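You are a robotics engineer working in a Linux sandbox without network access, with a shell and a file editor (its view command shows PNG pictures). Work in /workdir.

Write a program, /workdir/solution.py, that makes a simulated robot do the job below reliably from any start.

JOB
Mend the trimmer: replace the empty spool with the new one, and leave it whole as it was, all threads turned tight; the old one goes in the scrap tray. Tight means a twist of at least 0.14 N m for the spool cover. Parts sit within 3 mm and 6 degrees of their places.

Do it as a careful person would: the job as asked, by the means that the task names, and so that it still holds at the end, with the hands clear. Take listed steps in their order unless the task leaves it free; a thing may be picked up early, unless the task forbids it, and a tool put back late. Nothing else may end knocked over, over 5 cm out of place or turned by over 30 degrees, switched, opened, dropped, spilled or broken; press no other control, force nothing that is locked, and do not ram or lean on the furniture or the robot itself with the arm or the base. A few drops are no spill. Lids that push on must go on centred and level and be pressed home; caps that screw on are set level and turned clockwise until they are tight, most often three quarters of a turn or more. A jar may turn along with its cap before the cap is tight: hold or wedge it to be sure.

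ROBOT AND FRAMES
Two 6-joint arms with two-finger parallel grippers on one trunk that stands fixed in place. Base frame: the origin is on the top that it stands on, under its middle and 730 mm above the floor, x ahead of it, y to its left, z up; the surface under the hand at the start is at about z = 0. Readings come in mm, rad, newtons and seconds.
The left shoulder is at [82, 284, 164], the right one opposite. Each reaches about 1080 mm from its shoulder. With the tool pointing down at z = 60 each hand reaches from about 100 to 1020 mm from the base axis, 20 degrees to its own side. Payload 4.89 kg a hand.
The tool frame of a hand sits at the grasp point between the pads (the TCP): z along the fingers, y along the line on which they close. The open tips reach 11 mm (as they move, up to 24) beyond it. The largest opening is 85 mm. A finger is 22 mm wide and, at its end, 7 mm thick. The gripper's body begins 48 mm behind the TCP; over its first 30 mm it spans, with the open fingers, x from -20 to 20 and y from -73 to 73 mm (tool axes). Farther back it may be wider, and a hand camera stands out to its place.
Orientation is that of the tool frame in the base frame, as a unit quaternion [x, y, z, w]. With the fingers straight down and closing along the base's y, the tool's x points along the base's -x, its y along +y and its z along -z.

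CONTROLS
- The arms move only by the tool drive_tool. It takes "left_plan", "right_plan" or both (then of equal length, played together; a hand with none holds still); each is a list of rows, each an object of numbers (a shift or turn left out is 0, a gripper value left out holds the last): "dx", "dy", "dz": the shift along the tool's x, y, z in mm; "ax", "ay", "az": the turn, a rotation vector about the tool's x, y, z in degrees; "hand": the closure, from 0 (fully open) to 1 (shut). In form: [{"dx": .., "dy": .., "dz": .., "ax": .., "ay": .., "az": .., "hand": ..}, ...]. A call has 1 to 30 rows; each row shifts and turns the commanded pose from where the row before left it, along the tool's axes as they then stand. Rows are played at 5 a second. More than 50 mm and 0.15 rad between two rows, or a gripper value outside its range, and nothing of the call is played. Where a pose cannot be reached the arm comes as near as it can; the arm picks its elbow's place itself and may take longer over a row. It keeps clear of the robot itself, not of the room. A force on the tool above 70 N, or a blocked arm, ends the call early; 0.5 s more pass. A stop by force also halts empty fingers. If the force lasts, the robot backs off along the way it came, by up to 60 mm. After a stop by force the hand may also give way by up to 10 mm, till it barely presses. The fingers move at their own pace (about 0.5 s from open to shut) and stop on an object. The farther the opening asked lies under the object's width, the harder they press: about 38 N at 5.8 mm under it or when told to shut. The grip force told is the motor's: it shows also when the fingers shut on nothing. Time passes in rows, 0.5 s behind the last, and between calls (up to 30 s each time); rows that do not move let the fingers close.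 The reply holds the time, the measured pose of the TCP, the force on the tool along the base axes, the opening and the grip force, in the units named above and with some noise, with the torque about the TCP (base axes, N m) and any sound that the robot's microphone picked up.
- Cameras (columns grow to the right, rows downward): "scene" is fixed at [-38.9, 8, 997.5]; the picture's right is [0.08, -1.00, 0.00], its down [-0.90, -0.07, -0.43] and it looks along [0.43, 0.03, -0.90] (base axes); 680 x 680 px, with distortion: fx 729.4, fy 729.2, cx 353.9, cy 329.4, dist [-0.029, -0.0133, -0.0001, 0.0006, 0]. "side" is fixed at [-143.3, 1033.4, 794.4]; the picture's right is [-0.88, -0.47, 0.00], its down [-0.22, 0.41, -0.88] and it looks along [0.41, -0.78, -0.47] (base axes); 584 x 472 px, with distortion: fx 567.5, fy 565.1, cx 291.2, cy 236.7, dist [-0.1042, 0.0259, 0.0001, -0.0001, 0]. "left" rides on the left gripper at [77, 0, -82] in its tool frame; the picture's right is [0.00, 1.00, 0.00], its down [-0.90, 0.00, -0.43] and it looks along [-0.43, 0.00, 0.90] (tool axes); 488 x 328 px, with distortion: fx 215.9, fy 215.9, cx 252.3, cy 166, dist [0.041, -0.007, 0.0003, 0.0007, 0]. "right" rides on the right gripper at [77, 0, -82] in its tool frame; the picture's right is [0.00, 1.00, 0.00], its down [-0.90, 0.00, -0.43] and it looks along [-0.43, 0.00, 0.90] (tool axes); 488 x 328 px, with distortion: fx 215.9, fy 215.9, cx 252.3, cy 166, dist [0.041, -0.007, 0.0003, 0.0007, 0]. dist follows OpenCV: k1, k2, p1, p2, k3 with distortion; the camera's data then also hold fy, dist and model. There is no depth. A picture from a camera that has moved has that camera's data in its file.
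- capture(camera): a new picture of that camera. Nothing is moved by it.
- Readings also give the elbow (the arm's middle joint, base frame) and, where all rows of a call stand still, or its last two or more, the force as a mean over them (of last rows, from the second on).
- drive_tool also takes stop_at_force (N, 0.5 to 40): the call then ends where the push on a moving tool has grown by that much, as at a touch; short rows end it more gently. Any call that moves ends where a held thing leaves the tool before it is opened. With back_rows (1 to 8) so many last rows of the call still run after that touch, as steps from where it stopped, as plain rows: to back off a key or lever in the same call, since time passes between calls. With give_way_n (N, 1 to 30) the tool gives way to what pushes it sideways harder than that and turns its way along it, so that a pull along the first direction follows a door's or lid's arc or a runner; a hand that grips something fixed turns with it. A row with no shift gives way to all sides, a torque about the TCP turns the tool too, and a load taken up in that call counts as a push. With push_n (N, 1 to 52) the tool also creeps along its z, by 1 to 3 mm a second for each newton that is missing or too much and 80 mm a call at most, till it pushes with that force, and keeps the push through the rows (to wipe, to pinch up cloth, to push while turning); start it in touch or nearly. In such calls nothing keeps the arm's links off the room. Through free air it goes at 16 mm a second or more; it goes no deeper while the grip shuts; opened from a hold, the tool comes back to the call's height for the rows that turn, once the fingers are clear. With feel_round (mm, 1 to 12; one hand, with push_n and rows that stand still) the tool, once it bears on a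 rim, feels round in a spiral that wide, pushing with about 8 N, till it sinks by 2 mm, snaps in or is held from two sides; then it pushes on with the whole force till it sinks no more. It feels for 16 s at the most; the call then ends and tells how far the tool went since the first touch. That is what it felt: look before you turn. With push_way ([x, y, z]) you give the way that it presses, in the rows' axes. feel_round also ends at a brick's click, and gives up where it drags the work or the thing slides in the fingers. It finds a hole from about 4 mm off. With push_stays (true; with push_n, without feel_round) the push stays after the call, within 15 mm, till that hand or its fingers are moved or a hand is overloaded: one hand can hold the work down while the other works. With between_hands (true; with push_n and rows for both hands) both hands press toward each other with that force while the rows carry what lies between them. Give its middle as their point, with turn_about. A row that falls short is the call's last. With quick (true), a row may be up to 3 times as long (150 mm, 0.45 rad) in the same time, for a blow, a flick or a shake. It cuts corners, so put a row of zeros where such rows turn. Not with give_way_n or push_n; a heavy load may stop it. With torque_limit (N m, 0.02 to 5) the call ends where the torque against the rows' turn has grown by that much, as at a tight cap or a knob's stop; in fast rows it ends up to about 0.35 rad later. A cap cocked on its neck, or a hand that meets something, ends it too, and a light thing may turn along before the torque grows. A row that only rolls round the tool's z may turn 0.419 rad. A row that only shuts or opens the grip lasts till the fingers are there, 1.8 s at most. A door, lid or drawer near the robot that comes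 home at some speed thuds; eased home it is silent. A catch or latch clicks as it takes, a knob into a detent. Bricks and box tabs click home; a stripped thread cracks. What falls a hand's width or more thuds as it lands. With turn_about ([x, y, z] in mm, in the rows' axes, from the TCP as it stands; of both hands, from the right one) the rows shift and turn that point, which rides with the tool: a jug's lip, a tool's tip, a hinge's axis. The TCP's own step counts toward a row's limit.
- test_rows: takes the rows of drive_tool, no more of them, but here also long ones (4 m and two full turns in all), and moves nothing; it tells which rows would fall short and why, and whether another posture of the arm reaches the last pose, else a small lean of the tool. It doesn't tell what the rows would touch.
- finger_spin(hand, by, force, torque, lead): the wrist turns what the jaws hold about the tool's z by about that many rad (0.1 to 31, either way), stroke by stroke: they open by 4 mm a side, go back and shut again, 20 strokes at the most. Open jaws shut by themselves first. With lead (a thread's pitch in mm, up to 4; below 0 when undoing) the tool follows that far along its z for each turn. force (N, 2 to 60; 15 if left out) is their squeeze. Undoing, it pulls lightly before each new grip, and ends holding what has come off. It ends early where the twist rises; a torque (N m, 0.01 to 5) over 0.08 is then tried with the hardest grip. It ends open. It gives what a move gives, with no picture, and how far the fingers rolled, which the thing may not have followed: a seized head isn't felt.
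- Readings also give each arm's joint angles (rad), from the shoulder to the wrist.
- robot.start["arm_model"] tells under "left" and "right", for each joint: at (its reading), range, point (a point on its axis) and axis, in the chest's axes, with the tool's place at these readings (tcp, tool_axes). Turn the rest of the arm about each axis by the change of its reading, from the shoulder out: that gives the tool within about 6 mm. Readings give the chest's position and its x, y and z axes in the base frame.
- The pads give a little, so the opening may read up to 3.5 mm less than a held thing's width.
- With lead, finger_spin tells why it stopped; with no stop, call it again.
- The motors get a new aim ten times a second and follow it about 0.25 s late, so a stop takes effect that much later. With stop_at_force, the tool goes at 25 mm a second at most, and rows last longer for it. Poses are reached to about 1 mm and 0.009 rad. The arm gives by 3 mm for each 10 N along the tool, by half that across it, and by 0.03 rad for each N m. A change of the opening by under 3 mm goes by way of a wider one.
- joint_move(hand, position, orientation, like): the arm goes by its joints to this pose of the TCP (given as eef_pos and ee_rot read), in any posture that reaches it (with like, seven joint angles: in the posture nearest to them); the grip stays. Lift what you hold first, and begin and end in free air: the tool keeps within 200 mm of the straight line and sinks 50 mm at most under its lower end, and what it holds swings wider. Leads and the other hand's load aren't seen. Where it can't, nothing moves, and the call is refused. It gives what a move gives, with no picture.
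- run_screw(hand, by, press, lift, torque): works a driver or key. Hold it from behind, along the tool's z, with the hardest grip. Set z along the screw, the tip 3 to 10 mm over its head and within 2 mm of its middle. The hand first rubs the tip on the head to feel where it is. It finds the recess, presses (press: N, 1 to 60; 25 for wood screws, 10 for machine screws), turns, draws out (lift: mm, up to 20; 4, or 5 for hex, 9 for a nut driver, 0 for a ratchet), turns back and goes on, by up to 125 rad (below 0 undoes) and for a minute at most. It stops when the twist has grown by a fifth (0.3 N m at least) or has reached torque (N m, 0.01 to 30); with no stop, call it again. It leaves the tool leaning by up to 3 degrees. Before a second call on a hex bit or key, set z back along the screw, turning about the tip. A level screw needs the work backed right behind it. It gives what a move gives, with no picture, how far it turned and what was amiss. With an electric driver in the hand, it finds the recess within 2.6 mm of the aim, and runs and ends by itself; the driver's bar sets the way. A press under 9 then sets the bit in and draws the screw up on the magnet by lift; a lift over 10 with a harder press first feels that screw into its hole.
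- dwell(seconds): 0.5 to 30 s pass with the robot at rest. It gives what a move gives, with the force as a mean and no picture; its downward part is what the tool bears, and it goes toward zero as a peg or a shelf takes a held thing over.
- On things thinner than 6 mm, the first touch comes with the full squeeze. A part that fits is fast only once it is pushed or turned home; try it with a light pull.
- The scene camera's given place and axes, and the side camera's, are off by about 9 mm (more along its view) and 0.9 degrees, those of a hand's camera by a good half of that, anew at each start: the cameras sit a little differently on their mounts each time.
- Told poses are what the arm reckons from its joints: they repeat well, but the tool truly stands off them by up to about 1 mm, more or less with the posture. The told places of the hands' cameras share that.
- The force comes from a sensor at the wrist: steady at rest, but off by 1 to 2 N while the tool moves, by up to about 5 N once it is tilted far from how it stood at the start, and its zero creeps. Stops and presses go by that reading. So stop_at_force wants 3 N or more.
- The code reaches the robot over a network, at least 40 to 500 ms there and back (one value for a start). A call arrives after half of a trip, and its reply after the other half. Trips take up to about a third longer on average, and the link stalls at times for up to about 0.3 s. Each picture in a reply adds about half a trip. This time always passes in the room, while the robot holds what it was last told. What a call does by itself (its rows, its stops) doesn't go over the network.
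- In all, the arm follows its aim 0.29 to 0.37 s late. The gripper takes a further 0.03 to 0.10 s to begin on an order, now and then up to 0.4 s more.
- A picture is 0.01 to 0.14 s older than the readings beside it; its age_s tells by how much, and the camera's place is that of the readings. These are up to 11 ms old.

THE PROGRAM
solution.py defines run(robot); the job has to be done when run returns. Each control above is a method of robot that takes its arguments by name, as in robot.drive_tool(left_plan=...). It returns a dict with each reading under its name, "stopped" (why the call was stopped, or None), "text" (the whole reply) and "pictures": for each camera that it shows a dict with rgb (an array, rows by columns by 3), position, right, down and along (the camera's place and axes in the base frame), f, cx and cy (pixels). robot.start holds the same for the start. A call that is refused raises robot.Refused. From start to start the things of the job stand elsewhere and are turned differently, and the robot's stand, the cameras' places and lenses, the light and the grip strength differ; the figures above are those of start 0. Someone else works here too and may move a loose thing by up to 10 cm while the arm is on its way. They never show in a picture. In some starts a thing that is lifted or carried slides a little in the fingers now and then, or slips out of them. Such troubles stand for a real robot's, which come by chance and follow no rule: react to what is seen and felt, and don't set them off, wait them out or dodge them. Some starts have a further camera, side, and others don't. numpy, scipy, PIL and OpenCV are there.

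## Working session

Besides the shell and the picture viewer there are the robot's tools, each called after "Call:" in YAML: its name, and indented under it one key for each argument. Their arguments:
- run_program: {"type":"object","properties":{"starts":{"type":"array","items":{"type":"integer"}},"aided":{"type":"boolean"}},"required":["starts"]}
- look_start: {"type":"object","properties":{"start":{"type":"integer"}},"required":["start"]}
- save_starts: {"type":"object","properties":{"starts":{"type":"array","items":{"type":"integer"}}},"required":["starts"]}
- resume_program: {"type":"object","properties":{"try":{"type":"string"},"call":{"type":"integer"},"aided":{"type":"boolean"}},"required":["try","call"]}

Start 0 reads:
time: 0.0
left_eef_pos: [549.4, 362.1, 369.5]
left_ee_rot: [0.0, 1.0, 0.0, 0.0]
left_ft_force: [0.0, 0.0, 0.0]
left_torque: [0.0, 0.0, 0.0]
left_gripper_width: 85.1
left_grasp_force: 0.0
left_joint angles: [-0.157, -0.04, 0.0, 1.553, 1.511, 1.571, -0.157]
left_elbow: [44.0, 410.0, 589.3]
right_eef_pos: [522.4, -203.5, 355.6]
right_ee_rot: [0.0, 1.0, 0.0, 0.0]
right_ft_force: [0.0, 0.0, 0.0]
right_torque: [0.0, 0.0, 0.0]
right_gripper_width: 85.1
right_grasp_force: 0.0
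right_joint angles: [0.173, 0.002, 0.0, 1.548, 1.55, 1.571, 0.173]
right_elbow: [59.9, -412.9, 588.9]
chest position: [-0.1, -0.1, 164.0]
chest axes: [[1.0, 0.0, 0.0], [0.0, 1.0, 0.0], [0.0, 0.0, 1.0]]
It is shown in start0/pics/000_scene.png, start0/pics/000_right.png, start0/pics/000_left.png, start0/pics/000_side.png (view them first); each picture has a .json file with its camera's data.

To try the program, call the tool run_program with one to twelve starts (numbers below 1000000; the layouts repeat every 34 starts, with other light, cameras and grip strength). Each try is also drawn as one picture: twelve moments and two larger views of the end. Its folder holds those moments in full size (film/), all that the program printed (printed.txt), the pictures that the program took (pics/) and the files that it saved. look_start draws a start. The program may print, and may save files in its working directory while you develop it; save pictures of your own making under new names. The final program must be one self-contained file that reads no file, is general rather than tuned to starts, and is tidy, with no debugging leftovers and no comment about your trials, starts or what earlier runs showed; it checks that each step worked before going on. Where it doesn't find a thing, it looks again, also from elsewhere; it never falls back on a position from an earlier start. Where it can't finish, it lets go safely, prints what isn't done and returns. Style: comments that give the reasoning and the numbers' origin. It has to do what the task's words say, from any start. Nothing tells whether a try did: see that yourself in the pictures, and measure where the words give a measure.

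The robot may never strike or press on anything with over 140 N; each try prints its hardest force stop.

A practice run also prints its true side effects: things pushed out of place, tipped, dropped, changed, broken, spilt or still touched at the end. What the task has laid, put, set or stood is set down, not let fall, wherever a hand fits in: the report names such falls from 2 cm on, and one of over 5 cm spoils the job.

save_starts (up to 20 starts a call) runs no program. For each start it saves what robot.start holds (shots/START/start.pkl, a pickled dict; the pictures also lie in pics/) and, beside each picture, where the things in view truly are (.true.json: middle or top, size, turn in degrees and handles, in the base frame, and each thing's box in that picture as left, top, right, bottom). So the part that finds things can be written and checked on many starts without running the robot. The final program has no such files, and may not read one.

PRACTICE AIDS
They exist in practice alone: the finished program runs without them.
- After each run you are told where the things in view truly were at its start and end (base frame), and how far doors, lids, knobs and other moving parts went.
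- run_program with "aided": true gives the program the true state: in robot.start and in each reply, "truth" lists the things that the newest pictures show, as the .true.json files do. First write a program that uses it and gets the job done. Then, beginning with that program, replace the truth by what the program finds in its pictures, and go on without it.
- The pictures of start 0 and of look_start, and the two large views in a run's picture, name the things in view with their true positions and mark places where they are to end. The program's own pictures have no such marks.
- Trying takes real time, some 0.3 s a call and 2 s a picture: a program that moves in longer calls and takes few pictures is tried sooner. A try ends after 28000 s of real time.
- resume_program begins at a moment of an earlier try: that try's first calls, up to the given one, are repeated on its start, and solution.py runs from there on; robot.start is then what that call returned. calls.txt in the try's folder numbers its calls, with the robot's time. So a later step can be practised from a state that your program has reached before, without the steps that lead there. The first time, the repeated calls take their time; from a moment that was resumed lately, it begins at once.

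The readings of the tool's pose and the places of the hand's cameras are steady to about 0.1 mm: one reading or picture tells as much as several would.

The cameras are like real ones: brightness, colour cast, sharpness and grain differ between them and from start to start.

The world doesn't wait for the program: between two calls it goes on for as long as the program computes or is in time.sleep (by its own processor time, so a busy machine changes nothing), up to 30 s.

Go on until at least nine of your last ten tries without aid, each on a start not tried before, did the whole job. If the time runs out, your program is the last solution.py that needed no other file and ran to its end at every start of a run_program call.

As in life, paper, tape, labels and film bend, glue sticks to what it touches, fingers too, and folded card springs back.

```bash
cd /workdir; ls -laR . | head -50; cat start0/pics/*.json; nproc; free -g; python3 -V; pip list 2>/dev/null
```

```text
.:
total 16
drwxr-xr-x  4 agent agent 4096 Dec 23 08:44 .
drwxr-xr-x 22 root  root  4096 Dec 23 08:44 ..
drwxr-xr-x  2 agent agent 4096 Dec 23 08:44 pics
drwxr-xr-x  3 agent agent 4096 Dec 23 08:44 start0

./pics:
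total 8
drwxr-xr-x 2 agent agent 4096 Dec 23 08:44 .
drwxr-xr-x 4 agent agent 4096 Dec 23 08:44 ..

./start0:
total 12
drwxr-xr-x 3 agent agent 4096 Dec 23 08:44 .
drwxr-xr-x 4 agent agent 4096 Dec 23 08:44 ..
drwxr-xr-x 2 agent agent 4096 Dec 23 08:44 pics

./start0/pics:
total 1428
drwxr-xr-x 2 agent agent   4096 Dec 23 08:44 .
drwxr-xr-x 3 agent agent   4096 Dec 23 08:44 ..
-rw-r--r-- 1 agent agent    268 Jan  1  1970 000_left.json
-rw-r--r-- 1 agent agent 209997 Jan  1  1970 000_left.png
-rw-r--r-- 1 agent agent    268 Jan  1  1970 000_right.json
-rw-r--r-- 1 agent agent 233026 Jan  1  1970 000_right.png
-rw-r--r-- 1 agent agent    272 Jan  1  1970 000_scene.json
-rw-r--r-- 1 agent agent 639519 Jan  1  1970 000_scene.png
-rw-r--r-- 1 agent agent    277 Jan  1  1970 000_side.json
-rw-r--r-- 1 agent agent 344368 Jan  1  1970 000_side.png
{"position": [472.9, 361.8, 450.6], "right": [0.0001, 1.0, 0.0003], "down": [0.9025, -0.0003, 0.4306], "along": [0.4306, 0.0002, -0.9025], "f": 215.9, "cx": 252.3, "cy": 166.0, "fy": 215.9, "dist": [0.041, -0.007, 0.0003, 0.0007, 0], "model": "radial", "age_s": 0.105}{"position": [445.1, -203.9, 436.5], "right": [-0.0003, 1.0, 0.0001], "down": [0.9023, 0.0002, 0.4312], "along": [0.4312, 0.0003, -0.9023], "f": 215.9, "cx": 252.3, "cy": 166.0, "fy": 215.9, "dist": [0.041, -0.007, 0.0003, 0.0007, 0], "model": "radial", "age_s": 0.08}{"position": [-38.9, 8.0, 997.5], "right": [0.0782, -0.9969, 0.0], "down": [-0.8998, -0.0705, -0.4305], "along": [0.4292, 0.0336, -0.9026], "f": 729.4, "cx": 353.9, "cy": 329.4, "fy": 729.2, "dist": [-0.029, -0.0133, -0.0001, 0.0006, 0], "model": "radial", "age_s": 0.103}{"position": [-143.3, 1033.4, 794.4], "right": [-0.8841, -0.4674, 0.0], "down": [-0.2185, 0.4134, -0.8839], "along": [0.4131, -0.7815, -0.4676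], "f": 567.5, "cx": 291.2, "cy": 236.7, "fy": 565.1, "dist": [-0.1042, 0.0259, 0.0001, -0.0001, 0], "model": "radial", "age_s": 0.084}2
               total        used        free      shared  buff/cache   available
Mem:               3           0           3           0           0           3
Swap:              0           0           0
Python 3.13.15
```

View /workdir/start0/pics/000_scene.png

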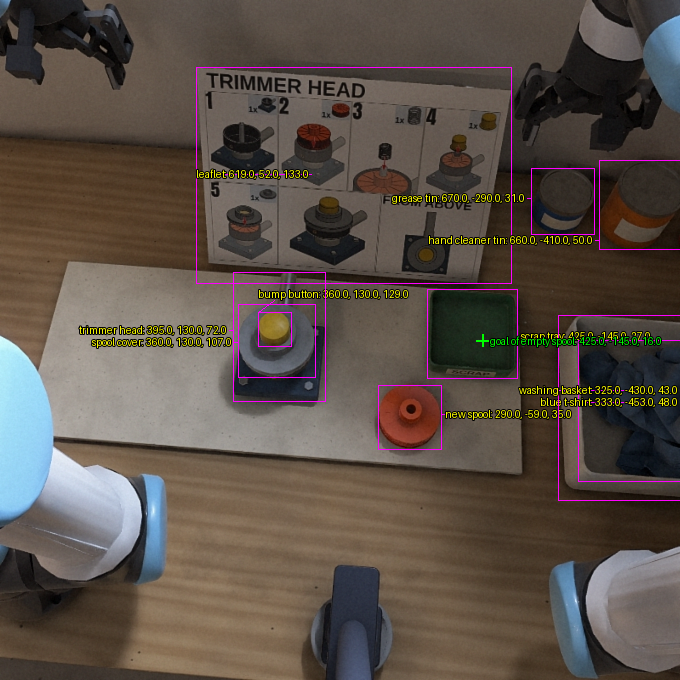

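View /workdir/start0/pics/000_right.png

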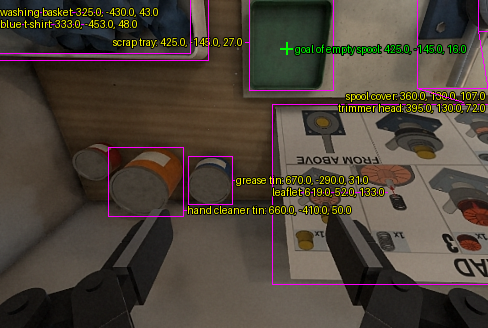

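View /workdir/start0/pics/000_left.png

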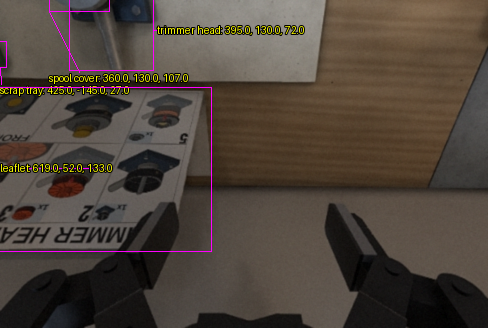

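View /workdir/start0/pics/000_side.png

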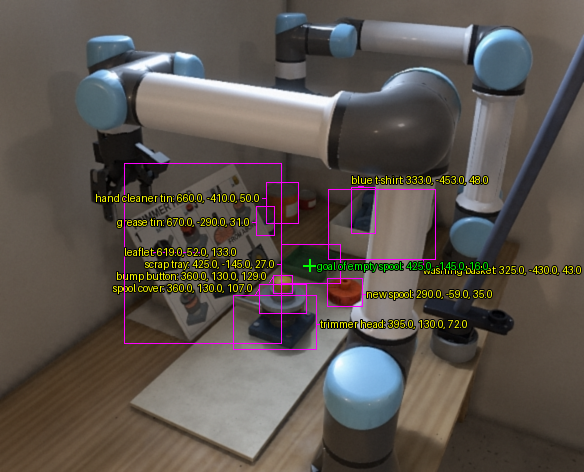

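Call:
save_starts:
  starts: [0,1,2,3,4,5,6,7,8,9,10,11,12,13,14,15,16,17,18,19]

```text
shots/0: start.pkl, pics/000_scene.true.json, pics/000_right.true.json, pics/000_left.true.json, pics/000_side.true.json
shots/1: start.pkl, pics/000_scene.true.json, pics/000_right.true.json, pics/000_left.true.json, pics/000_side.true.json
shots/2: start.pkl, pics/000_scene.true.json, pics/000_right.true.json, pics/000_left.true.json, pics/000_side.true.json
shots/3: start.pkl, pics/000_scene.true.json, pics/000_right.true.json, pics/000_left.true.json, pics/000_side.true.json
shots/4: start.pkl, pics/000_scene.true.json, pics/000_right.true.json, pics/000_left.true.json, pics/000_side.true.json
shots/5: start.pkl, pics/000_scene.true.json, pics/000_right.true.json, pics/000_left.true.json, pics/000_side.true.json
shots/6: start.pkl, pics/000_scene.true.json, pics/000_right.true.json, pics/000_left.true.json, pics/000_side.true.json
shots/7: start.pkl, pics/000_scene.true.json, pics/000_right.true.json, pics/000_left.true.json, pics/000_side.true.json
shots/8: start.pkl, pics/000_scene.true.json, pics/000_right.true.json, pics/000_left.true.json, pics/000_side.true.json
shots/9: start.pkl, pics/000_scene.true.json, pics/000_right.true.json, pics/000_left.true.json, pics/000_side.true.json
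shots/10: start.pkl, pics/000_scene.true.json, pics/000_right.true.json, pics/000_left.true.json, pics/000_side.true.json
shots/11: start.pkl, pics/000_scene.true.json, pics/000_right.true.json, pics/000_left.true.json, pics/000_side.true.json
shots/12: start.pkl, pics/000_scene.true.json, pics/000_right.true.json, pics/000_left.true.json, pics/000_side.true.json
shots/13: start.pkl, pics/000_scene.true.json, pics/000_right.true.json, pics/000_left.true.json, pics/000_side.true.json
shots/14: start.pkl, pics/000_scene.true.json, pics/000_right.true.json, pics/000_left.true.json, pics/000_side.true.json
shots/15: start.pkl, pics/000_scene.true.json, pics/000_right.true.json, pics/000_left.true.json, pics/000_side.true.json
shots/16: start.pkl, pics/000_scene.true.json, pics/000_right.true.json, pics/000_left.true.json, pics/000_side.true.json
shots/17: start.pkl, pics/000_scene.true.json, pics/000_right.true.json, pics/000_left.true.json, pics/000_side.true.json
shots/18: start.pkl, pics/000_scene.true.json, pics/000_right.true.json, pics/000_left.true.json, pics/000_side.true.json
shots/19: start.pkl, pics/000_scene.true.json, pics/000_right.true.json, pics/000_left.true.json, pics/000_side.true.json
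```

Call:
save_starts:
  starts: [20,21,22,23,24,25,26,27,28,29,30,31,32,33]

```text
shots/20: start.pkl, pics/000_scene.true.json, pics/000_right.true.json, pics/000_left.true.json, pics/000_side.true.json
shots/21: start.pkl, pics/000_scene.true.json, pics/000_right.true.json, pics/000_left.true.json, pics/000_side.true.json
shots/22: start.pkl, pics/000_scene.true.json, pics/000_right.true.json, pics/000_left.true.json, pics/000_side.true.json
shots/23: start.pkl, pics/000_scene.true.json, pics/000_right.true.json, pics/000_left.true.json, pics/000_side.true.json
shots/24: start.pkl, pics/000_scene.true.json, pics/000_right.true.json, pics/000_left.true.json, pics/000_side.true.json
shots/25: start.pkl, pics/000_scene.true.json, pics/000_right.true.json, pics/000_left.true.json, pics/000_side.true.json
shots/26: start.pkl, pics/000_scene.true.json, pics/000_right.true.json, pics/000_left.true.json, pics/000_side.true.json
shots/27: start.pkl, pics/000_scene.true.json, pics/000_right.true.json, pics/000_left.true.json, pics/000_side.true.json
shots/28: start.pkl, pics/000_scene.true.json, pics/000_right.true.json, pics/000_left.true.json, pics/000_side.true.json
shots/29: start.pkl, pics/000_scene.true.json, pics/000_right.true.json, pics/000_left.true.json, pics/000_side.true.json
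shots/30: start.pkl, pics/000_scene.true.json, pics/000_right.true.json, pics/000_left.true.json, pics/000_side.true.json
shots/31: start.pkl, pics/000_scene.true.json, pics/000_right.true.json, pics/000_left.true.json, pics/000_side.true.json
shots/32: start.pkl, pics/000_scene.true.json, pics/000_right.true.json, pics/000_left.true.json, pics/000_side.true.json
shots/33: start.pkl, pics/000_scene.true.json, pics/000_right.true.json, pics/000_left.true.json, pics/000_side.true.json
```

```bash
cd /workdir; ls shots/0 shots/0/pics; cat shots/0/pics/000_scene.true.json; python3 -c "
import pickle
d=pickle.load(open('shots/0/start.pkl','rb'))
for k,v in d.items():
    if k=='pictures':
        for c,p in v.items(): print(c,{a:(b if a!='rgb' else b.shape) for a,b in p.items()})
    else: print(k,repr(v))
"; python3 -c "import numpy,scipy,cv2,PIL;print(numpy.__version__,scipy.__version__,cv2.__version__,PIL.__version__)"; python3 -c "import matplotlib"
```

```text
shots/0:
pics
start.pkl

shots/0/pics:
000_left.json
000_left.png
000_left.true.json
000_right.json
000_right.png
000_right.true.json
000_scene.json
000_scene.png
000_scene.true.json
000_side.json
000_side.png
000_side.true.json
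{"time_s": 0.0, "things": [{"name": "new spool", "centre": [290.0, -59.0, 35.0], "size": [85.0, 85.0, 46.0], "yaw": 31.0, "tilt": 0, "foot_top_z": [12.0, 58.0], "box": [378, 385, 441, 449]}, {"name": "bump button", "centre": [360.0, 130.0, 129.0], "size": [48.0, 48.0, 38.0], "yaw": -90.0, "tilt": 0, "foot_top_z": [110.0, 148.0], "box": [258, 312, 291, 346]}, {"name": "spool cover", "centre": [360.0, 130.0, 107.0], "size": [103.0, 103.0, 32.0], "yaw": -90.0, "tilt": 0, "foot_top_z": [91.0, 123.0], "box": [238, 304, 315, 377]}, {"name": "scrap tray", "top": [425.0, -145.0, 16.0], "size": [112.0, 112.0], "yaw": 90.0}, {"name": "scrap tray", "centre": [425.0, -145.0, 27.0], "size": [125.0, 125.0, 30.0], "yaw": -90.0, "tilt": 0, "foot_top_z": [12.0, 42.0], "box": [427, 289, 517, 378]}, {"name": "grease tin", "centre": [670.0, -290.0, 31.0], "size": [84.0, 84.0, 62.0], "yaw": -90.0, "tilt": 0, "foot_top_z": [0.0, 62.0], "box": [531, 168, 594, 234]}, {"name": "leaflet", "centre": [619.0, 52.0, 133.0], "size": [420.0, 193.0, 265.0], "yaw": -90.0, "tilt": 0, "foot_top_z": [0.0, 265.0], "box": [196, 67, 511, 283]}, {"name": "hand cleaner tin", "centre": [660.0, -410.0, 50.0], "size": [100.0, 100.0, 100.0], "yaw": -90.0, "tilt": 0, "foot_top_z": [0.0, 100.0], "box": [599, 160, 687, 249]}, {"name": "blue t-shirt", "centre": [333.0, -453.0, 48.0], "corners": [[249.0, -352.0, 6.0], [270.0, -528.0, 65.0], [424.0, -524.0, 7.0], [398.0, -305.0, 11.0]], "top_z": 148.0, "own_corners": [[427.0, -444.0, 8.0], [323.0, -472.0, 6.0], [414.0, -324.0, 16.0], [402.0, -512.0, 5.0]], "lies_open": 0.12, "neck": [223.0, -420.0, 9.0], "box": [578, 340, 713, 481]}, {"name": "trimmer head", "centre": [395.0, 130.0, 72.0], "size": [120.0, 180.0, 120.0], "yaw": -90.0, "tilt": 0, "foot_top_z": [12.0, 132.0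], "box": [233, 272, 325, 401]}, {"name": "washing basket", "centre": [325.0, -430.0, 43.0], "size": [300.0, 230.0, 85.0], "yaw": -90.0, "tilt": 0, "foot_top_z": [0.0, 85.0], "box": [558, 315, 713, 500]}]}stopped None
text 'time: 0.0\nleft_eef_pos: [549.4, 362.1, 369.5]\nleft_ee_rot: [0.0, 1.0, 0.0, 0.0]\nleft_ft_force: [0.0, 0.0, 0.0]\nleft_torque: [0.0, 0.0, 0.0]\nleft_gripper_width: 85.1\nleft_grasp_force: 0.0\nleft_joint angles: [-0.157, -0.04, 0.0, 1.553, 1.511, 1.571, -0.157]\nleft_elbow: [44.0, 410.0, 589.3]\nright_eef_pos: [522.4, -203.5, 355.6]\nright_ee_rot: [0.0, 1.0, 0.0, 0.0]\nright_ft_force: [0.0, 0.0, 0.0]\nright_torque: [0.0, 0.0, 0.0]\nright_gripper_width: 85.1\nright_grasp_force: 0.0\nright_joint angles: [0.173, 0.002, 0.0, 1.548, 1.55, 1.571, 0.173]\nright_elbow: [59.9, -412.9, 588.9]\nchest position: [-0.1, -0.1, 164.0]\nchest axes: [[1.0, 0.0, 0.0], [0.0, 1.0, 0.0], [0.0, 0.0, 1.0]]'
time 0.0
left_eef_pos [549.4, 362.1, 369.5]
left_ee_rot [0.0, 1.0, 0.0, 0.0]
left_ft_force [0.0, 0.0, 0.0]
left_torque [0.0, 0.0, 0.0]
left_gripper_width 85.1
left_grasp_force 0.0
left_joint angles [-0.157, -0.04, 0.0, 1.553, 1.511, 1.571, -0.157]
left_elbow [44.0, 410.0, 589.3]
right_eef_pos [522.4, -203.5, 355.6]
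right_ee_rot [0.0, 1.0, 0.0, 0.0]
right_ft_force [0.0, 0.0, 0.0]
right_torque [0.0, 0.0, 0.0]
right_gripper_width 85.1
right_grasp_force 0.0
right_joint angles [0.173, 0.002, 0.0, 1.548, 1.55, 1.571, 0.173]
right_elbow [59.9, -412.9, 588.9]
chest position [-0.1, -0.1, 164.0]
chest axes [[1.0, 0.0, 0.0], [0.0, 1.0, 0.0], [0.0, 0.0, 1.0]]
scene {'position': array([-38.9,   8. , 997.5]), 'right': array([ 0.0782, -0.9969,  0.    ]), 'down': array([-0.8998, -0.0705, -0.4305]), 'along': array([ 0.4292,  0.0336, -0.9026]), 'f': 729.4, 'cx': 353.9, 'cy': 329.4, 'fy': 729.2, 'dist': array([-0.029 , -0.0133, -0.0001,  0.0006,  0.    ]), 'model': 'radial', 'age_s': 0.103, 'rgb': (680, 680, 3)}
right {'position': array([ 445.1, -203.9,  436.5]), 'right': array([-3.e-04,  1.e+00,  1.e-04]), 'down': array([9.023e-01, 2.000e-04, 4.312e-01]), 'along': array([ 4.312e-01,  3.000e-04, -9.023e-01]), 'f': 215.9, 'cx': 252.3, 'cy': 166.0, 'fy': 215.9, 'dist': array([ 0.041 , -0.007 ,  0.0003,  0.0007,  0.    ]), 'model': 'radial', 'age_s': 0.08, 'rgb': (328, 488, 3)}
left {'position': array([472.9, 361.8, 450.6]), 'right': array([1.e-04, 1.e+00, 3.e-04]), 'down': array([ 9.025e-01, -3.000e-04,  4.306e-01]), 'along': array([ 4.306e-01,  2.000e-04, -9.025e-01]), 'f': 215.9, 'cx': 252.3, 'cy': 166.0, 'fy': 215.9, 'dist': array([ 0.041 , -0.007 ,  0.0003,  0.0007,  0.    ]), 'model': 'radial', 'age_s': 0.105, 'rgb': (328, 488, 3)}
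side {'position': array([-143.3, 1033.4,  794.4]), 'right': array([-0.8841, -0.4674,  0.    ]), 'down': array([-0.2185,  0.4134, -0.8839]), 'along': array([ 0.4131, -0.7815, -0.4676]), 'f': 567.5, 'cx': 291.2, 'cy': 236.7, 'fy': 565.1, 'dist': array([-1.042e-01,  2.590e-02,  1.000e-04, -1.000e-04,  0.000e+00]), 'model': 'radial', 'age_s': 0.084, 'rgb': (472, 584, 3)}
arm_model {'left': {'at': [-0.1576, -0.04014, 0.0, 1.55282, 1.51233, 1.5708, -0.1576], 'range': [[-2.96706, 2.96706], [-1.65806, 1.95477], [0.0, 0.0], [0.03491, 2.86234], [-1.15192, 4.76475], [-2.96706, 2.96706], [-3.05433, 3.05433]], 'point': [[60.0, 420.0, 0.0], [81.7, 283.7, 0.0], [81.7, 283.7, 0.0], [44.3, 410.4, 424.7], [430.7, 471.8, 447.5], [450.7, 346.4, 447.5], [549.4, 362.1, 347.4]], 'axis': [[0.0, 0.0, -1.0], [-0.157, 0.9876, 0.0], [0.0, 0.0, 0.0], [-0.157, 0.9876, 0.0], [0.157, -0.9876, 0.0], [0.9876, 0.157, -0.0004], [0.0004, 0.0001, 1.0]], 'slides': [False, False, False, False, False, False, False], 'tcp': [549.4, 362.1, 205.4], 'tool_axes': [[-1.0, 0.0, 0.0004], [0.0, 1.0, -0.0001], [-0.0004, -0.0001, -1.0]]}, 'right': {'at': [0.17226, 0.00209, 0.0, 1.54723, 1.54968, 1.57097, 0.17191], 'range': [[-2.96706, 2.96706], [-1.65806, 1.95477], [0.0, 0.0], [0.03491, 2.86234], [-1.15192, 4.76475], [-2.96706, 2.96706], [-3.05433, 3.05433]], 'point': [[60.0, -420.0, 0.0], [36.4, -284.0, 0.0], [36.4, -284.0, 0.0], [59.7, -413.0, 425.0], [445.8, -345.8, 433.5], [424.0, -220.7, 433.5], [522.6, -203.5, 333.5]], 'axis': [[0.0, 0.0, 1.0], [-0.1714, 0.9852, 0.0], [0.0, 0.0, 0.0], [-0.1714, 0.9852, 0.0], [0.1714, -0.9852, 0.0], [-0.9852, -0.1714, -0.0004], [0.0004, 0.0, -1.0]], 'slides': [False, False, False, False, False, False, False], 'tcp': [522.6, -203.6, 191.5], 'tool_axes': [[-1.0, -0.0002, -0.0004], [-0.0002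, 1.0, 0.0], [0.0004, 0.0, -1.0]]}}
2.3.5 1.16.1 4.12.0 12.3.0Traceback (most recent call last):
  File "<string>", line 1, in <module>
    import matplotlib
ModuleNotFoundError: No module named 'matplotlib'
```

```bash
cd /workdir; mkdir -p view; cat > mont.py <<'E'
import pickle,cv2,numpy as np,json
ims=[]
for s in range(34):
    d=pickle.load(open(f'shots/{s}/start.pkl','rb'))
    im=d['pictures']['scene']['rgb'][:,:,::-1].copy()
    cv2.putText(im,str(s),(10,40),0,1.4,(0,255,255),3)
    ims.append(cv2.resize(im,(500,500),interpolation=cv2.INTER_AREA))
    t=json.load(open(f'shots/{s}/pics/000_scene.true.json'))['things']
    print(s,list(d['pictures']),d['pictures']['scene']['rgb'].shape,d['left_eef_pos'],d['right_eef_pos'],d['chest position'])
    for x in t:
        if 'centre' in x and x['name'] in('new spool','bump button','spool cover','scrap tray','leaflet','trimmer head'): print('    ',x['name'],x['centre'],x.get('size'),x.get('yaw'),x.get('foot_top_z'))
    print('    others',[x['name'] for x in t if x['name'] not in('new spool','bump button','spool cover','scrap tray','leaflet','trimmer head')])
while len(ims)<36: ims.append(ims[0]*0)
for k in range(3):
    cv2.imwrite(f'view/m{k}.png',np.vstack([np.hstack(ims[k*12+r*4:k*12+r*4+4]) for r in range(3)]))
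E
python3 mont.py
```

```text
0 ['scene', 'right', 'left', 'side'] (680, 680, 3) [549.4, 362.1, 369.5] [522.4, -203.5, 355.6] [-0.1, -0.1, 164.0]
     new spool [290.0, -59.0, 35.0] [85.0, 85.0, 46.0] 31.0 [12.0, 58.0]
     bump button [360.0, 130.0, 129.0] [48.0, 48.0, 38.0] -90.0 [110.0, 148.0]
     spool cover [360.0, 130.0, 107.0] [103.0, 103.0, 32.0] -90.0 [91.0, 123.0]
     scrap tray [425.0, -145.0, 27.0] [125.0, 125.0, 30.0] -90.0 [12.0, 42.0]
     leaflet [619.0, 52.0, 133.0] [420.0, 193.0, 265.0] -90.0 [0.0, 265.0]
     trimmer head [395.0, 130.0, 72.0] [120.0, 180.0, 120.0] -90.0 [12.0, 132.0]
    others ['grease tin', 'hand cleaner tin', 'blue t-shirt', 'washing basket']
1 ['scene', 'right', 'left', 'side'] (680, 680, 3) [569.5, 336.8, 374.8] [464.0, -98.8, 356.1] [-0.0, -0.0, 163.9]
     new spool [217.0, 49.0, 34.0] [85.0, 85.0, 46.0] 158.0 [-3.0, 71.0]
     bump button [360.0, 130.0, 129.0] [48.0, 48.0, 38.0] -90.0 [110.0, 148.0]
     spool cover [360.0, 130.0, 107.0] [103.0, 103.0, 32.0] -90.0 [91.0, 123.0]
     scrap tray [425.0, -145.0, 27.0] [125.0, 125.0, 30.0] -90.0 [12.0, 42.0]
     leaflet [629.0, 140.0, 133.0] [420.0, 193.0, 265.0] -89.0 [0.0, 265.0]
     trimmer head [395.0, 130.0, 72.0] [120.0, 180.0, 120.0] -90.0 [12.0, 132.0]
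    others ['grease tin', 'cream work board']
2 ['scene', 'right', 'left', 'side'] (680, 680, 3) [485.4, 281.3, 412.0] [545.1, -133.7, 338.5] [-0.0, -0.0, 164.1]
     new spool [206.0, 55.0, 31.0] [85.0, 85.0, 46.0] -141.0 [-4.0, 66.0]
     bump button [360.0, 130.0, 129.0] [48.0, 48.0, 38.0] -90.0 [110.0, 148.0]
     spool cover [360.0, 130.0, 107.0] [103.0, 103.0, 32.0] -90.0 [91.0, 123.0]
     scrap tray [425.0, -145.0, 27.0] [125.0, 125.0, 30.0] -90.0 [12.0, 42.0]
     leaflet [622.0, 129.0, 133.0] [420.0, 193.0, 265.0] -90.0 [0.0, 265.0]
     trimmer head [395.0, 130.0, 72.0] [120.0, 180.0, 120.0] -90.0 [12.0, 132.0]
    others ['grease tin', 'hand cleaner tin', 'cream work board']
3 ['scene', 'right', 'left', 'side'] (680, 680, 3) [568.7, 430.0, 392.1] [559.2, -50.1, 366.9] [0.1, 0.1, 163.8]
     new spool [253.0, -25.0, 35.0] [85.0, 85.0, 46.0] -7.0 [12.0, 58.0]
     bump button [360.0, 180.0, 129.0] [48.0, 48.0, 38.0] -90.0 [110.0, 148.0]
     spool cover [360.0, 180.0, 107.0] [103.0, 103.0, 32.0] -90.0 [91.0, 123.0]
     scrap tray [425.0, -95.0, 27.0] [125.0, 125.0, 30.0] -90.0 [12.0, 42.0]
     leaflet [622.0, 193.0, 133.0] [420.0, 193.0, 265.0] -88.0 [0.0, 265.0]
     trimmer head [395.0, 180.0, 72.0] [120.0, 180.0, 120.0] -90.0 [12.0, 132.0]
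    others ['grease tin']
4 ['scene', 'right', 'left', 'side'] (680, 680, 3) [495.2, 435.4, 371.7] [474.7, -9.3, 417.2] [-0.1, 0.0, 163.9]
     new spool [215.0, 32.0, 33.0] [85.0, 85.0, 46.0] 76.0 [-2.0, 69.0]
     bump button [360.0, 180.0, 129.0] [48.0, 48.0, 38.0] -90.0 [110.0, 148.0]
     spool cover [360.0, 180.0, 107.0] [103.0, 103.0, 32.0] -90.0 [91.0, 123.0]
     leaflet [617.0, 187.0, 133.0] [420.0, 193.0, 265.0] -90.0 [0.0, 265.0]
     scrap tray [375.0, 21.0, 27.0] [125.0, 125.0, 30.0] -165.0 [12.0, 42.0]
     trimmer head [395.0, 180.0, 72.0] [120.0, 180.0, 120.0] -90.0 [12.0, 132.0]
    others []
5 ['scene', 'right', 'left', 'side'] (680, 680, 3) [466.0, 369.9, 315.2] [467.7, -82.5, 378.4] [0.1, -0.0, 164.0]
     new spool [203.0, 8.0, 31.0] [85.0, 85.0, 46.0] -131.0 [-3.0, 66.0]
     bump button [360.0, 180.0, 129.0] [48.0, 48.0, 38.0] -90.0 [110.0, 148.0]
     spool cover [360.0, 180.0, 107.0] [103.0, 103.0, 32.0] -90.0 [91.0, 123.0]
     leaflet [625.0, 220.0, 133.0] [420.0, 193.0, 265.0] -90.0 [0.0, 265.0]
     trimmer head [395.0, 180.0, 72.0] [120.0, 180.0, 120.0] -90.0 [12.0, 132.0]
     scrap tray [425.0, -95.0, 27.0] [125.0, 125.0, 30.0] -90.0 [12.0, 42.0]
    others ['cream work board', 'grease tin']
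6 ['scene', 'right', 'left', 'side'] (680, 680, 3) [531.8, 398.6, 398.9] [556.5, -70.5, 362.8] [-0.0, -0.1, 163.9]
     new spool [210.0, 58.0, 32.0] [85.0, 85.0, 46.0] -162.0 [-2.0, 67.0]
     bump button [360.0, 130.0, 129.0] [48.0, 48.0, 38.0] -90.0 [110.0, 148.0]
     spool cover [360.0, 130.0, 107.0] [103.0, 103.0, 32.0] -90.0 [91.0, 123.0]
     leaflet [623.0, 43.0, 133.0] [420.0, 193.0, 265.0] -91.0 [0.0, 265.0]
     trimmer head [395.0, 130.0, 72.0] [120.0, 180.0, 120.0] -90.0 [12.0, 132.0]
    others ['grease tin']
7 ['scene', 'right', 'left', 'side'] (680, 680, 3) [498.0, 258.3, 395.7] [467.5, -82.5, 380.9] [-0.1, 0.1, 164.2]
     new spool [264.0, -17.0, 35.0] [85.0, 85.0, 46.0] 142.0 [12.0, 58.0]
     bump button [360.0, 130.0, 129.0] [48.0, 48.0, 38.0] -90.0 [110.0, 148.0]
     spool cover [360.0, 130.0, 107.0] [103.0, 103.0, 32.0] -90.0 [91.0, 123.0]
     leaflet [619.0, 155.0, 133.0] [420.0, 193.0, 265.0] -90.0 [0.0, 265.0]
     scrap tray [425.0, -145.0, 27.0] [125.0, 125.0, 30.0] -90.0 [12.0, 42.0]
     trimmer head [395.0, 130.0, 72.0] [120.0, 180.0, 120.0] -90.0 [12.0, 132.0]
    others ['cream work board']
8 ['scene', 'right', 'left', 'side'] (680, 680, 3) [632.2, 308.4, 338.4] [532.3, -176.3, 331.8] [-0.1, -0.2, 164.2]
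     new spool [363.0, 0.0, 35.0] [85.0, 85.0, 46.0] -63.0 [12.0, 58.0]
     bump button [360.0, 130.0, 129.0] [48.0, 48.0, 38.0] -90.0 [110.0, 148.0]
     spool cover [360.0, 130.0, 107.0] [103.0, 103.0, 32.0] -90.0 [91.0, 123.0]
     leaflet [619.0, 102.0, 133.0] [420.0, 193.0, 265.0] -91.0 [0.0, 265.0]
     scrap tray [425.0, -145.0, 27.0] [125.0, 125.0, 30.0] -90.0 [12.0, 42.0]
     trimmer head [395.0, 130.0, 72.0] [120.0, 180.0, 120.0] -90.0 [12.0, 132.0]
    others ['grease tin', 'hand cleaner tin', 'blue t-shirt', 'washing basket']
9 ['scene', 'right', 'left', 'side'] (680, 680, 3) [453.8, 330.0, 421.8] [466.7, -87.0, 409.3] [-0.0, -0.0, 164.0]
     new spool [262.0, 32.0, 35.0] [85.0, 85.0, 46.0] -17.0 [12.0, 58.0]
     bump button [360.0, 180.0, 129.0] [48.0, 48.0, 38.0] -90.0 [110.0, 148.0]
     spool cover [360.0, 180.0, 107.0] [103.0, 103.0, 32.0] -90.0 [91.0, 123.0]
     scrap tray [425.0, -95.0, 27.0] [125.0, 125.0, 30.0] -90.0 [12.0, 42.0]
     leaflet [621.0, 173.0, 133.0] [420.0, 193.0, 265.0] -90.0 [0.0, 265.0]
     trimmer head [395.0, 180.0, 72.0] [120.0, 180.0, 120.0] -90.0 [12.0, 132.0]
    others []
10 ['scene', 'right', 'left', 'side'] (680, 680, 3) [547.9, 335.5, 399.3] [542.6, -144.8, 344.9] [-0.1, -0.1, 163.8]
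     new spool [274.0, -42.0, 35.0] [85.0, 85.0, 46.0] -4.0 [12.0, 58.0]
     bump button [360.0, 130.0, 129.0] [48.0, 48.0, 38.0] -90.0 [110.0, 148.0]
     spool cover [360.0, 130.0, 107.0] [103.0, 103.0, 32.0] -90.0 [91.0, 123.0]
     scrap tray [425.0, -145.0, 27.0] [125.0, 125.0, 30.0] -90.0 [12.0, 42.0]
     leaflet [625.0, 103.0, 133.0] [420.0, 193.0, 265.0] -89.0 [0.0, 265.0]
     trimmer head [395.0, 130.0, 72.0] [120.0, 180.0, 120.0] -90.0 [12.0, 132.0]
    others ['grease tin', 'hand cleaner tin']
11 ['scene', 'right', 'left', 'side'] (680, 680, 3) [509.9, 234.2, 417.8] [490.9, -271.4, 360.0] [-0.1, 0.1, 164.1]
     new spool [208.0, -81.0, 32.0] [85.0, 85.0, 46.0] -62.0 [-3.0, 67.0]
     bump button [360.0, 80.0, 129.0] [48.0, 48.0, 38.0] -90.0 [110.0, 148.0]
     spool cover [360.0, 80.0, 107.0] [103.0, 103.0, 32.0] -90.0 [91.0, 123.0]
     scrap tray [425.0, -195.0, 27.0] [125.0, 125.0, 30.0] -90.0 [12.0, 42.0]
     leaflet [626.0, 80.0, 133.0] [420.0, 193.0, 265.0] -90.0 [0.0, 265.0]
     trimmer head [395.0, 80.0, 72.0] [120.0, 180.0, 120.0] -90.0 [12.0, 132.0]
    others ['grease tin', 'hand cleaner tin', 'blue t-shirt', 'washing basket']
12 ['scene', 'right', 'left', 'side'] (680, 680, 3) [421.0, 371.0, 419.9] [462.6, -105.4, 422.5] [-0.1, -0.1, 164.1]
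     new spool [407.0, 55.0, 35.0] [85.0, 85.0, 46.0] 177.0 [12.0, 58.0]
     bump button [360.0, 180.0, 129.0] [48.0, 48.0, 38.0] -90.0 [110.0, 148.0]
     spool cover [360.0, 180.0, 107.0] [103.0, 103.0, 32.0] -90.0 [91.0, 123.0]
     scrap tray [425.0, -95.0, 27.0] [125.0, 125.0, 30.0] -90.0 [12.0, 42.0]
     trimmer head [395.0, 180.0, 72.0] [120.0, 180.0, 120.0] -90.0 [12.0, 132.0]
     leaflet [624.0, 135.0, 133.0] [420.0, 193.0, 265.0] -88.0 [0.0, 265.0]
    others []
13 ['scene', 'right', 'left', 'side'] (680, 680, 3) [523.2, 203.0, 346.3] [496.2, -261.7, 351.8] [-0.0, -0.0, 164.0]
     new spool [382.0, -56.0, 35.0] [85.0, 85.0, 46.0] -50.0 [12.0, 58.0]
     bump button [360.0, 80.0, 129.0] [48.0, 48.0, 38.0] -90.0 [110.0, 148.0]
     spool cover [360.0, 80.0, 107.0] [103.0, 103.0, 32.0] -90.0 [91.0, 123.0]
     leaflet [627.0, 19.0, 133.0] [420.0, 193.0, 265.0] -91.0 [0.0, 265.0]
     scrap tray [425.0, -195.0, 27.0] [125.0, 125.0, 30.0] -90.0 [12.0, 42.0]
     trimmer head [395.0, 80.0, 72.0] [120.0, 180.0, 120.0] -90.0 [12.0, 132.0]
    others ['grease tin', 'cream work board', 'hand cleaner tin', 'blue t-shirt', 'washing basket']
14 ['scene', 'right', 'left', 'side'] (680, 680, 3) [440.5, 346.4, 390.6] [560.9, -26.0, 343.3] [0.1, 0.0, 163.9]
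     new spool [238.0, 72.0, 35.0] [85.0, 85.0, 46.0] 178.0 [12.0, 58.0]
     bump button [360.0, 180.0, 129.0] [48.0, 48.0, 38.0] -90.0 [110.0, 148.0]
     spool cover [360.0, 180.0, 107.0] [103.0, 103.0, 32.0] -90.0 [91.0, 123.0]
     leaflet [622.0, 165.0, 133.0] [420.0, 193.0, 265.0] -90.0 [0.0, 265.0]
     scrap tray [425.0, -95.0, 27.0] [125.0, 125.0, 30.0] -90.0 [12.0, 42.0]
     trimmer head [395.0, 180.0, 72.0] [120.0, 180.0, 120.0] -90.0 [12.0, 132.0]
    others ['grease tin', 'cream work board']
15 ['scene', 'right', 'left', 'side'] (680, 680, 3) [504.8, 244.8, 330.2] [502.4, -249.2, 419.5] [0.0, -0.1, 164.1]
     new spool [235.0, 15.0, 35.0] [85.0, 85.0, 46.0] -161.0 [12.0, 58.0]
     bump button [360.0, 80.0, 129.0] [48.0, 48.0, 38.0] -90.0 [110.0, 148.0]
     spool cover [360.0, 80.0, 107.0] [103.0, 103.0, 32.0] -90.0 [91.0, 123.0]
     leaflet [619.0, 92.0, 133.0] [420.0, 193.0, 265.0] -91.0 [0.0, 265.0]
     trimmer head [395.0, 80.0, 72.0] [120.0, 180.0, 120.0] -90.0 [12.0, 132.0]
     scrap tray [425.0, -195.0, 27.0] [125.0, 125.0, 30.0] -90.0 [12.0, 42.0]
    others ['cream work board', 'grease tin']
16 ['scene', 'right', 'left', 'side'] (680, 680, 3) [536.3, 426.7, 390.8] [469.5, -68.9, 414.8] [-0.0, -0.1, 163.9]
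     new spool [214.0, 125.0, 33.0] [85.0, 85.0, 46.0] 158.0 [-3.0, 69.0]
     bump button [360.0, 180.0, 129.0] [48.0, 48.0, 38.0] -90.0 [110.0, 148.0]
     spool cover [360.0, 180.0, 107.0] [103.0, 103.0, 32.0] -90.0 [91.0, 123.0]
     scrap tray [425.0, -95.0, 27.0] [125.0, 125.0, 30.0] -90.0 [12.0, 42.0]
     leaflet [618.0, 150.0, 133.0] [420.0, 193.0, 265.0] -90.0 [0.0, 265.0]
    others []
17 ['scene', 'right', 'left', 'side'] (680, 680, 3) [540.3, 252.1, 321.4] [450.4, -149.3, 409.0] [-0.1, -0.0, 164.0]
     new spool [218.0, -17.0, 34.0] [85.0, 85.0, 46.0] 130.0 [-5.0, 73.0]
     bump button [360.0, 130.0, 129.0] [48.0, 48.0, 38.0] -90.0 [110.0, 148.0]
     spool cover [360.0, 130.0, 107.0] [103.0, 103.0, 32.0] -90.0 [91.0, 123.0]
     leaflet [619.0, 132.0, 133.0] [420.0, 193.0, 265.0] -91.0 [0.0, 265.0]
     trimmer head [395.0, 130.0, 72.0] [120.0, 180.0, 120.0] -90.0 [12.0, 132.0]
     scrap tray [425.0, -145.0, 27.0] [125.0, 125.0, 30.0] -90.0 [12.0, 42.0]
    others ['cream work board']
18 ['scene', 'right', 'left', 'side'] (680, 680, 3) [547.5, 265.0, 330.1] [542.7, -142.1, 350.1] [0.1, -0.0, 164.1]
     new spool [234.0, 18.0, 35.0] [85.0, 85.0, 46.0] 103.0 [12.0, 58.0]
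     bump button [360.0, 130.0, 129.0] [48.0, 48.0, 38.0] -90.0 [110.0, 148.0]
     spool cover [360.0, 130.0, 107.0] [103.0, 103.0, 32.0] -90.0 [91.0, 123.0]
     leaflet [615.0, 130.0, 133.0] [420.0, 193.0, 265.0] -90.0 [0.0, 265.0]
     scrap tray [425.0, -145.0, 27.0] [125.0, 125.0, 30.0] -90.0 [12.0, 42.0]
     trimmer head [395.0, 130.0, 72.0] [120.0, 180.0, 120.0] -90.0 [12.0, 132.0]
    others ['grease tin', 'cream work board', 'hand cleaner tin']
19 ['scene', 'right', 'left', 'side'] (680, 680, 3) [514.1, 367.8, 391.5] [528.8, -186.7, 395.0] [0.0, -0.1, 163.8]
     new spool [239.0, 26.0, 35.0] [85.0, 85.0, 46.0] 12.0 [12.0, 58.0]
     bump button [360.0, 130.0, 129.0] [48.0, 48.0, 38.0] -90.0 [110.0, 148.0]
     spool cover [360.0, 130.0, 107.0] [103.0, 103.0, 32.0] -90.0 [91.0, 123.0]
     scrap tray [425.0, -145.0, 27.0] [125.0, 125.0, 30.0] -90.0 [12.0, 42.0]
     leaflet [623.0, 133.0, 133.0] [420.0, 193.0, 265.0] -90.0 [0.0, 265.0]
    others ['grease tin', 'hand cleaner tin']
20 ['scene', 'right', 'left', 'side'] (680, 680, 3) [456.8, 129.8, 397.9] [510.6, -232.3, 419.2] [-0.1, -0.2, 164.1]
     new spool [234.0, -108.0, 35.0] [85.0, 85.0, 46.0] 88.0 [12.0, 58.0]
     bump button [360.0, 80.0, 129.0] [48.0, 48.0, 38.0] -90.0 [110.0, 148.0]
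     spool cover [360.0, 80.0, 107.0] [103.0, 103.0, 32.0] -90.0 [91.0, 123.0]
     leaflet [626.0, 64.0, 133.0] [420.0, 193.0, 265.0] -88.0 [0.0, 265.0]
     trimmer head [395.0, 80.0, 72.0] [120.0, 180.0, 120.0] -90.0 [12.0, 132.0]
     scrap tray [425.0, -195.0, 27.0] [125.0, 125.0, 30.0] -90.0 [12.0, 42.0]
    others ['cream work board', 'grease tin']
21 ['scene', 'right', 'left', 'side'] (680, 680, 3) [538.3, 158.7, 320.8] [502.7, -249.0, 369.6] [0.1, -0.0, 164.1]
     new spool [197.0, -129.0, 30.0] [85.0, 85.0, 46.0] -44.0 [-3.0, 64.0]
     bump button [360.0, 30.0, 129.0] [48.0, 48.0, 38.0] -90.0 [110.0, 148.0]
     spool cover [360.0, 30.0, 107.0] [103.0, 103.0, 32.0] -90.0 [91.0, 123.0]
     leaflet [615.0, 30.0, 133.0] [420.0, 193.0, 265.0] -90.0 [0.0, 265.0]
     trimmer head [395.0, 30.0, 72.0] [120.0, 180.0, 120.0] -90.0 [12.0, 132.0]
     scrap tray [367.0, -130.0, 27.0] [125.0, 125.0, 30.0] 21.0 [12.0, 42.0]
    others ['cream work board', 'grease tin', 'hand cleaner tin']
22 ['scene', 'right', 'left', 'side'] (680, 680, 3) [584.5, 282.8, 360.0] [449.4, -152.5, 401.8] [0.1, -0.1, 163.9]
     new spool [219.0, 8.0, 34.0] [85.0, 85.0, 46.0] -160.0 [-3.0, 72.0]
     bump button [360.0, 130.0, 129.0] [48.0, 48.0, 38.0] -90.0 [110.0, 148.0]
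     spool cover [360.0, 130.0, 107.0] [103.0, 103.0, 32.0] -90.0 [91.0, 123.0]
     leaflet [627.0, 80.0, 133.0] [420.0, 193.0, 265.0] -91.0 [0.0, 265.0]
     scrap tray [425.0, -145.0, 27.0] [125.0, 125.0, 30.0] -90.0 [12.0, 42.0]
     trimmer head [395.0, 130.0, 72.0] [120.0, 180.0, 120.0] -90.0 [12.0, 132.0]
    others ['cream work board']
23 ['scene', 'right', 'left', 'side'] (680, 680, 3) [544.8, 298.0, 389.5] [535.6, -166.3, 379.4] [-0.1, -0.1, 164.1]
     new spool [273.0, 9.0, 35.0] [85.0, 85.0, 46.0] 89.0 [12.0, 58.0]
     bump button [360.0, 130.0, 129.0] [48.0, 48.0, 38.0] -90.0 [110.0, 148.0]
     spool cover [360.0, 130.0, 107.0] [103.0, 103.0, 32.0] -90.0 [91.0, 123.0]
     leaflet [620.0, 118.0, 133.0] [420.0, 193.0, 265.0] -90.0 [0.0, 265.0]
     scrap tray [425.0, -145.0, 27.0] [125.0, 125.0, 30.0] -90.0 [12.0, 42.0]
     trimmer head [395.0, 130.0, 72.0] [120.0, 180.0, 120.0] -90.0 [12.0, 132.0]
    others ['grease tin', 'hand cleaner tin']
24 ['scene', 'right', 'left', 'side'] (680, 680, 3) [519.3, 303.3, 401.5] [459.5, -118.9, 416.5] [0.1, 0.1, 163.8]
     new spool [209.0, -57.0, 32.0] [85.0, 85.0, 46.0] -94.0 [-1.0, 64.0]
     bump button [360.0, 130.0, 129.0] [48.0, 48.0, 38.0] -90.0 [110.0, 148.0]
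     spool cover [360.0, 130.0, 107.0] [103.0, 103.0, 32.0] -90.0 [91.0, 123.0]
     leaflet [620.0, 210.0, 133.0] [420.0, 193.0, 265.0] -91.0 [0.0, 265.0]
     scrap tray [425.0, -145.0, 27.0] [125.0, 125.0, 30.0] -90.0 [12.0, 42.0]
     trimmer head [395.0, 130.0, 72.0] [120.0, 180.0, 120.0] -90.0 [12.0, 132.0]
    others []
25 ['scene', 'right', 'left', 'side'] (680, 680, 3) [495.0, 331.9, 401.9] [542.1, -145.3, 369.0] [0.1, -0.1, 164.0]
     new spool [231.0, -23.0, 35.0] [85.0, 85.0, 46.0] -18.0 [12.0, 58.0]
     bump button [360.0, 130.0, 129.0] [48.0, 48.0, 38.0] -90.0 [110.0, 148.0]
     spool cover [360.0, 130.0, 107.0] [103.0, 103.0, 32.0] -90.0 [91.0, 123.0]
     scrap tray [425.0, -145.0, 27.0] [125.0, 125.0, 30.0] -90.0 [12.0, 42.0]
     leaflet [615.0, 130.0, 133.0] [420.0, 193.0, 265.0] -90.0 [0.0, 265.0]
     trimmer head [395.0, 130.0, 72.0] [120.0, 180.0, 120.0] -90.0 [12.0, 132.0]
    others ['grease tin', 'hand cleaner tin']
26 ['scene', 'right', 'left', 'side'] (680, 680, 3) [562.9, 406.2, 341.9] [459.2, -118.3, 420.6] [-0.0, -0.2, 163.9]
     new spool [210.0, 39.0, 32.0] [85.0, 85.0, 46.0] 125.0 [-4.0, 68.0]
     bump button [360.0, 130.0, 129.0] [48.0, 48.0, 38.0] -90.0 [110.0, 148.0]
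     spool cover [360.0, 130.0, 107.0] [103.0, 103.0, 32.0] -90.0 [91.0, 123.0]
     leaflet [624.0, 118.0, 133.0] [420.0, 193.0, 265.0] -89.0 [0.0, 265.0]
     scrap tray [425.0, -145.0, 27.0] [125.0, 125.0, 30.0] -90.0 [12.0, 42.0]
    others []
27 ['scene', 'right', 'left', 'side'] (680, 680, 3) [476.6, 295.0, 415.5] [541.7, -146.4, 322.3] [-0.1, 0.2, 164.1]
     new spool [277.0, -70.0, 35.0] [85.0, 85.0, 46.0] -85.0 [12.0, 58.0]
     bump button [360.0, 130.0, 129.0] [48.0, 48.0, 38.0] -90.0 [110.0, 148.0]
     spool cover [360.0, 130.0, 107.0] [103.0, 103.0, 32.0] -90.0 [91.0, 123.0]
     scrap tray [425.0, -145.0, 27.0] [125.0, 125.0, 30.0] -90.0 [12.0, 42.0]
     leaflet [620.0, 103.0, 133.0] [420.0, 193.0, 265.0] -91.0 [0.0, 265.0]
     trimmer head [395.0, 130.0, 72.0] [120.0, 180.0, 120.0] -90.0 [12.0, 132.0]
    others ['grease tin', 'hand cleaner tin']
28 ['scene', 'right', 'left', 'side'] (680, 680, 3) [556.7, 476.0, 331.7] [547.5, -121.7, 313.7] [0.1, -0.1, 163.9]
     new spool [258.0, 4.0, 35.0] [85.0, 85.0, 46.0] -102.0 [12.0, 58.0]
     bump button [360.0, 180.0, 129.0] [48.0, 48.0, 38.0] -90.0 [110.0, 148.0]
     spool cover [360.0, 180.0, 107.0] [103.0, 103.0, 32.0] -90.0 [91.0, 123.0]
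     scrap tray [425.0, -95.0, 27.0] [125.0, 125.0, 30.0] -90.0 [12.0, 42.0]
     leaflet [618.0, 176.0, 133.0] [420.0, 193.0, 265.0] -90.0 [0.0, 265.0]
     trimmer head [395.0, 180.0, 72.0] [120.0, 180.0, 120.0] -90.0 [12.0, 132.0]
    others ['grease tin', 'hand cleaner tin', 'blue t-shirt', 'washing basket']
29 ['scene', 'right', 'left', 'side'] (680, 680, 3) [517.9, 216.4, 357.9] [518.2, -215.1, 416.2] [-0.0, 0.1, 163.9]
     new spool [283.0, -149.0, 35.0] [85.0, 85.0, 46.0] 76.0 [12.0, 58.0]
     bump button [360.0, 80.0, 129.0] [48.0, 48.0, 38.0] -90.0 [110.0, 148.0]
     spool cover [360.0, 80.0, 107.0] [103.0, 103.0, 32.0] -90.0 [91.0, 123.0]
     leaflet [619.0, 96.0, 133.0] [420.0, 193.0, 265.0] -90.0 [0.0, 265.0]
     trimmer head [395.0, 80.0, 72.0] [120.0, 180.0, 120.0] -90.0 [12.0, 132.0]
     scrap tray [425.0, -195.0, 27.0] [125.0, 125.0, 30.0] -90.0 [12.0, 42.0]
    others ['cream work board', 'grease tin']
30 ['scene', 'right', 'left', 'side'] (680, 680, 3) [501.0, 364.5, 408.7] [545.9, -129.8, 340.8] [0.0, -0.1, 163.9]
     new spool [351.0, 6.0, 35.0] [85.0, 85.0, 46.0] -101.0 [12.0, 58.0]
     bump button [360.0, 130.0, 129.0] [48.0, 48.0, 38.0] -90.0 [110.0, 148.0]
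     spool cover [360.0, 130.0, 107.0] [103.0, 103.0, 32.0] -90.0 [91.0, 123.0]
     scrap tray [425.0, -145.0, 27.0] [125.0, 125.0, 30.0] -90.0 [12.0, 42.0]
     leaflet [629.0, 192.0, 133.0] [420.0, 193.0, 265.0] -91.0 [0.0, 265.0]
     trimmer head [395.0, 130.0, 72.0] [120.0, 180.0, 120.0] -90.0 [12.0, 132.0]
    others ['grease tin', 'hand cleaner tin']
31 ['scene', 'right', 'left', 'side'] (680, 680, 3) [510.4, 233.0, 392.1] [510.6, -232.8, 404.3] [-0.0, 0.0, 164.1]
     new spool [276.0, -89.0, 35.0] [85.0, 85.0, 46.0] 6.0 [12.0, 58.0]
     bump button [360.0, 80.0, 129.0] [48.0, 48.0, 38.0] -90.0 [110.0, 148.0]
     spool cover [360.0, 80.0, 107.0] [103.0, 103.0, 32.0] -90.0 [91.0, 123.0]
     leaflet [629.0, 146.0, 133.0] [420.0, 193.0, 265.0] -89.0 [0.0, 265.0]
     scrap tray [425.0, -195.0, 27.0] [125.0, 125.0, 30.0] -90.0 [12.0, 42.0]
     trimmer head [395.0, 80.0, 72.0] [120.0, 180.0, 120.0] -90.0 [12.0, 132.0]
    others ['grease tin', 'cream work board', 'hand cleaner tin']
32 ['scene', 'right', 'left', 'side'] (680, 680, 3) [586.3, 441.7, 329.6] [555.5, -79.9, 338.1] [0.0, -0.0, 164.0]
     new spool [264.0, 32.0, 35.0] [85.0, 85.0, 46.0] -170.0 [12.0, 58.0]
     bump button [360.0, 180.0, 129.0] [48.0, 48.0, 38.0] -90.0 [110.0, 148.0]
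     spool cover [360.0, 180.0, 107.0] [103.0, 103.0, 32.0] -90.0 [91.0, 123.0]
     scrap tray [425.0, -95.0, 27.0] [125.0, 125.0, 30.0] -90.0 [12.0, 42.0]
     leaflet [627.0, 202.0, 133.0] [420.0, 193.0, 265.0] -91.0 [0.0, 265.0]
     trimmer head [395.0, 180.0, 72.0] [120.0, 180.0, 120.0] -90.0 [12.0, 132.0]
    others ['grease tin', 'hand cleaner tin']
33 ['scene', 'right', 'left', 'side'] (680, 680, 3) [518.2, 424.5, 314.6] [462.8, -107.0, 403.3] [0.1, 0.1, 164.1]
     new spool [229.0, 85.0, 35.0] [85.0, 85.0, 46.0] 32.0 [12.0, 58.0]
     bump button [360.0, 130.0, 129.0] [48.0, 48.0, 38.0] -90.0 [110.0, 148.0]
     spool cover [360.0, 130.0, 107.0] [103.0, 103.0, 32.0] -90.0 [91.0, 123.0]
     leaflet [625.0, 187.0, 133.0] [420.0, 193.0, 265.0] -89.0 [0.0, 265.0]
     scrap tray [425.0, -145.0, 27.0] [125.0, 125.0, 30.0] -90.0 [12.0, 42.0]
     trimmer head [395.0, 130.0, 72.0] [120.0, 180.0, 120.0] -90.0 [12.0, 132.0]
    others []
```

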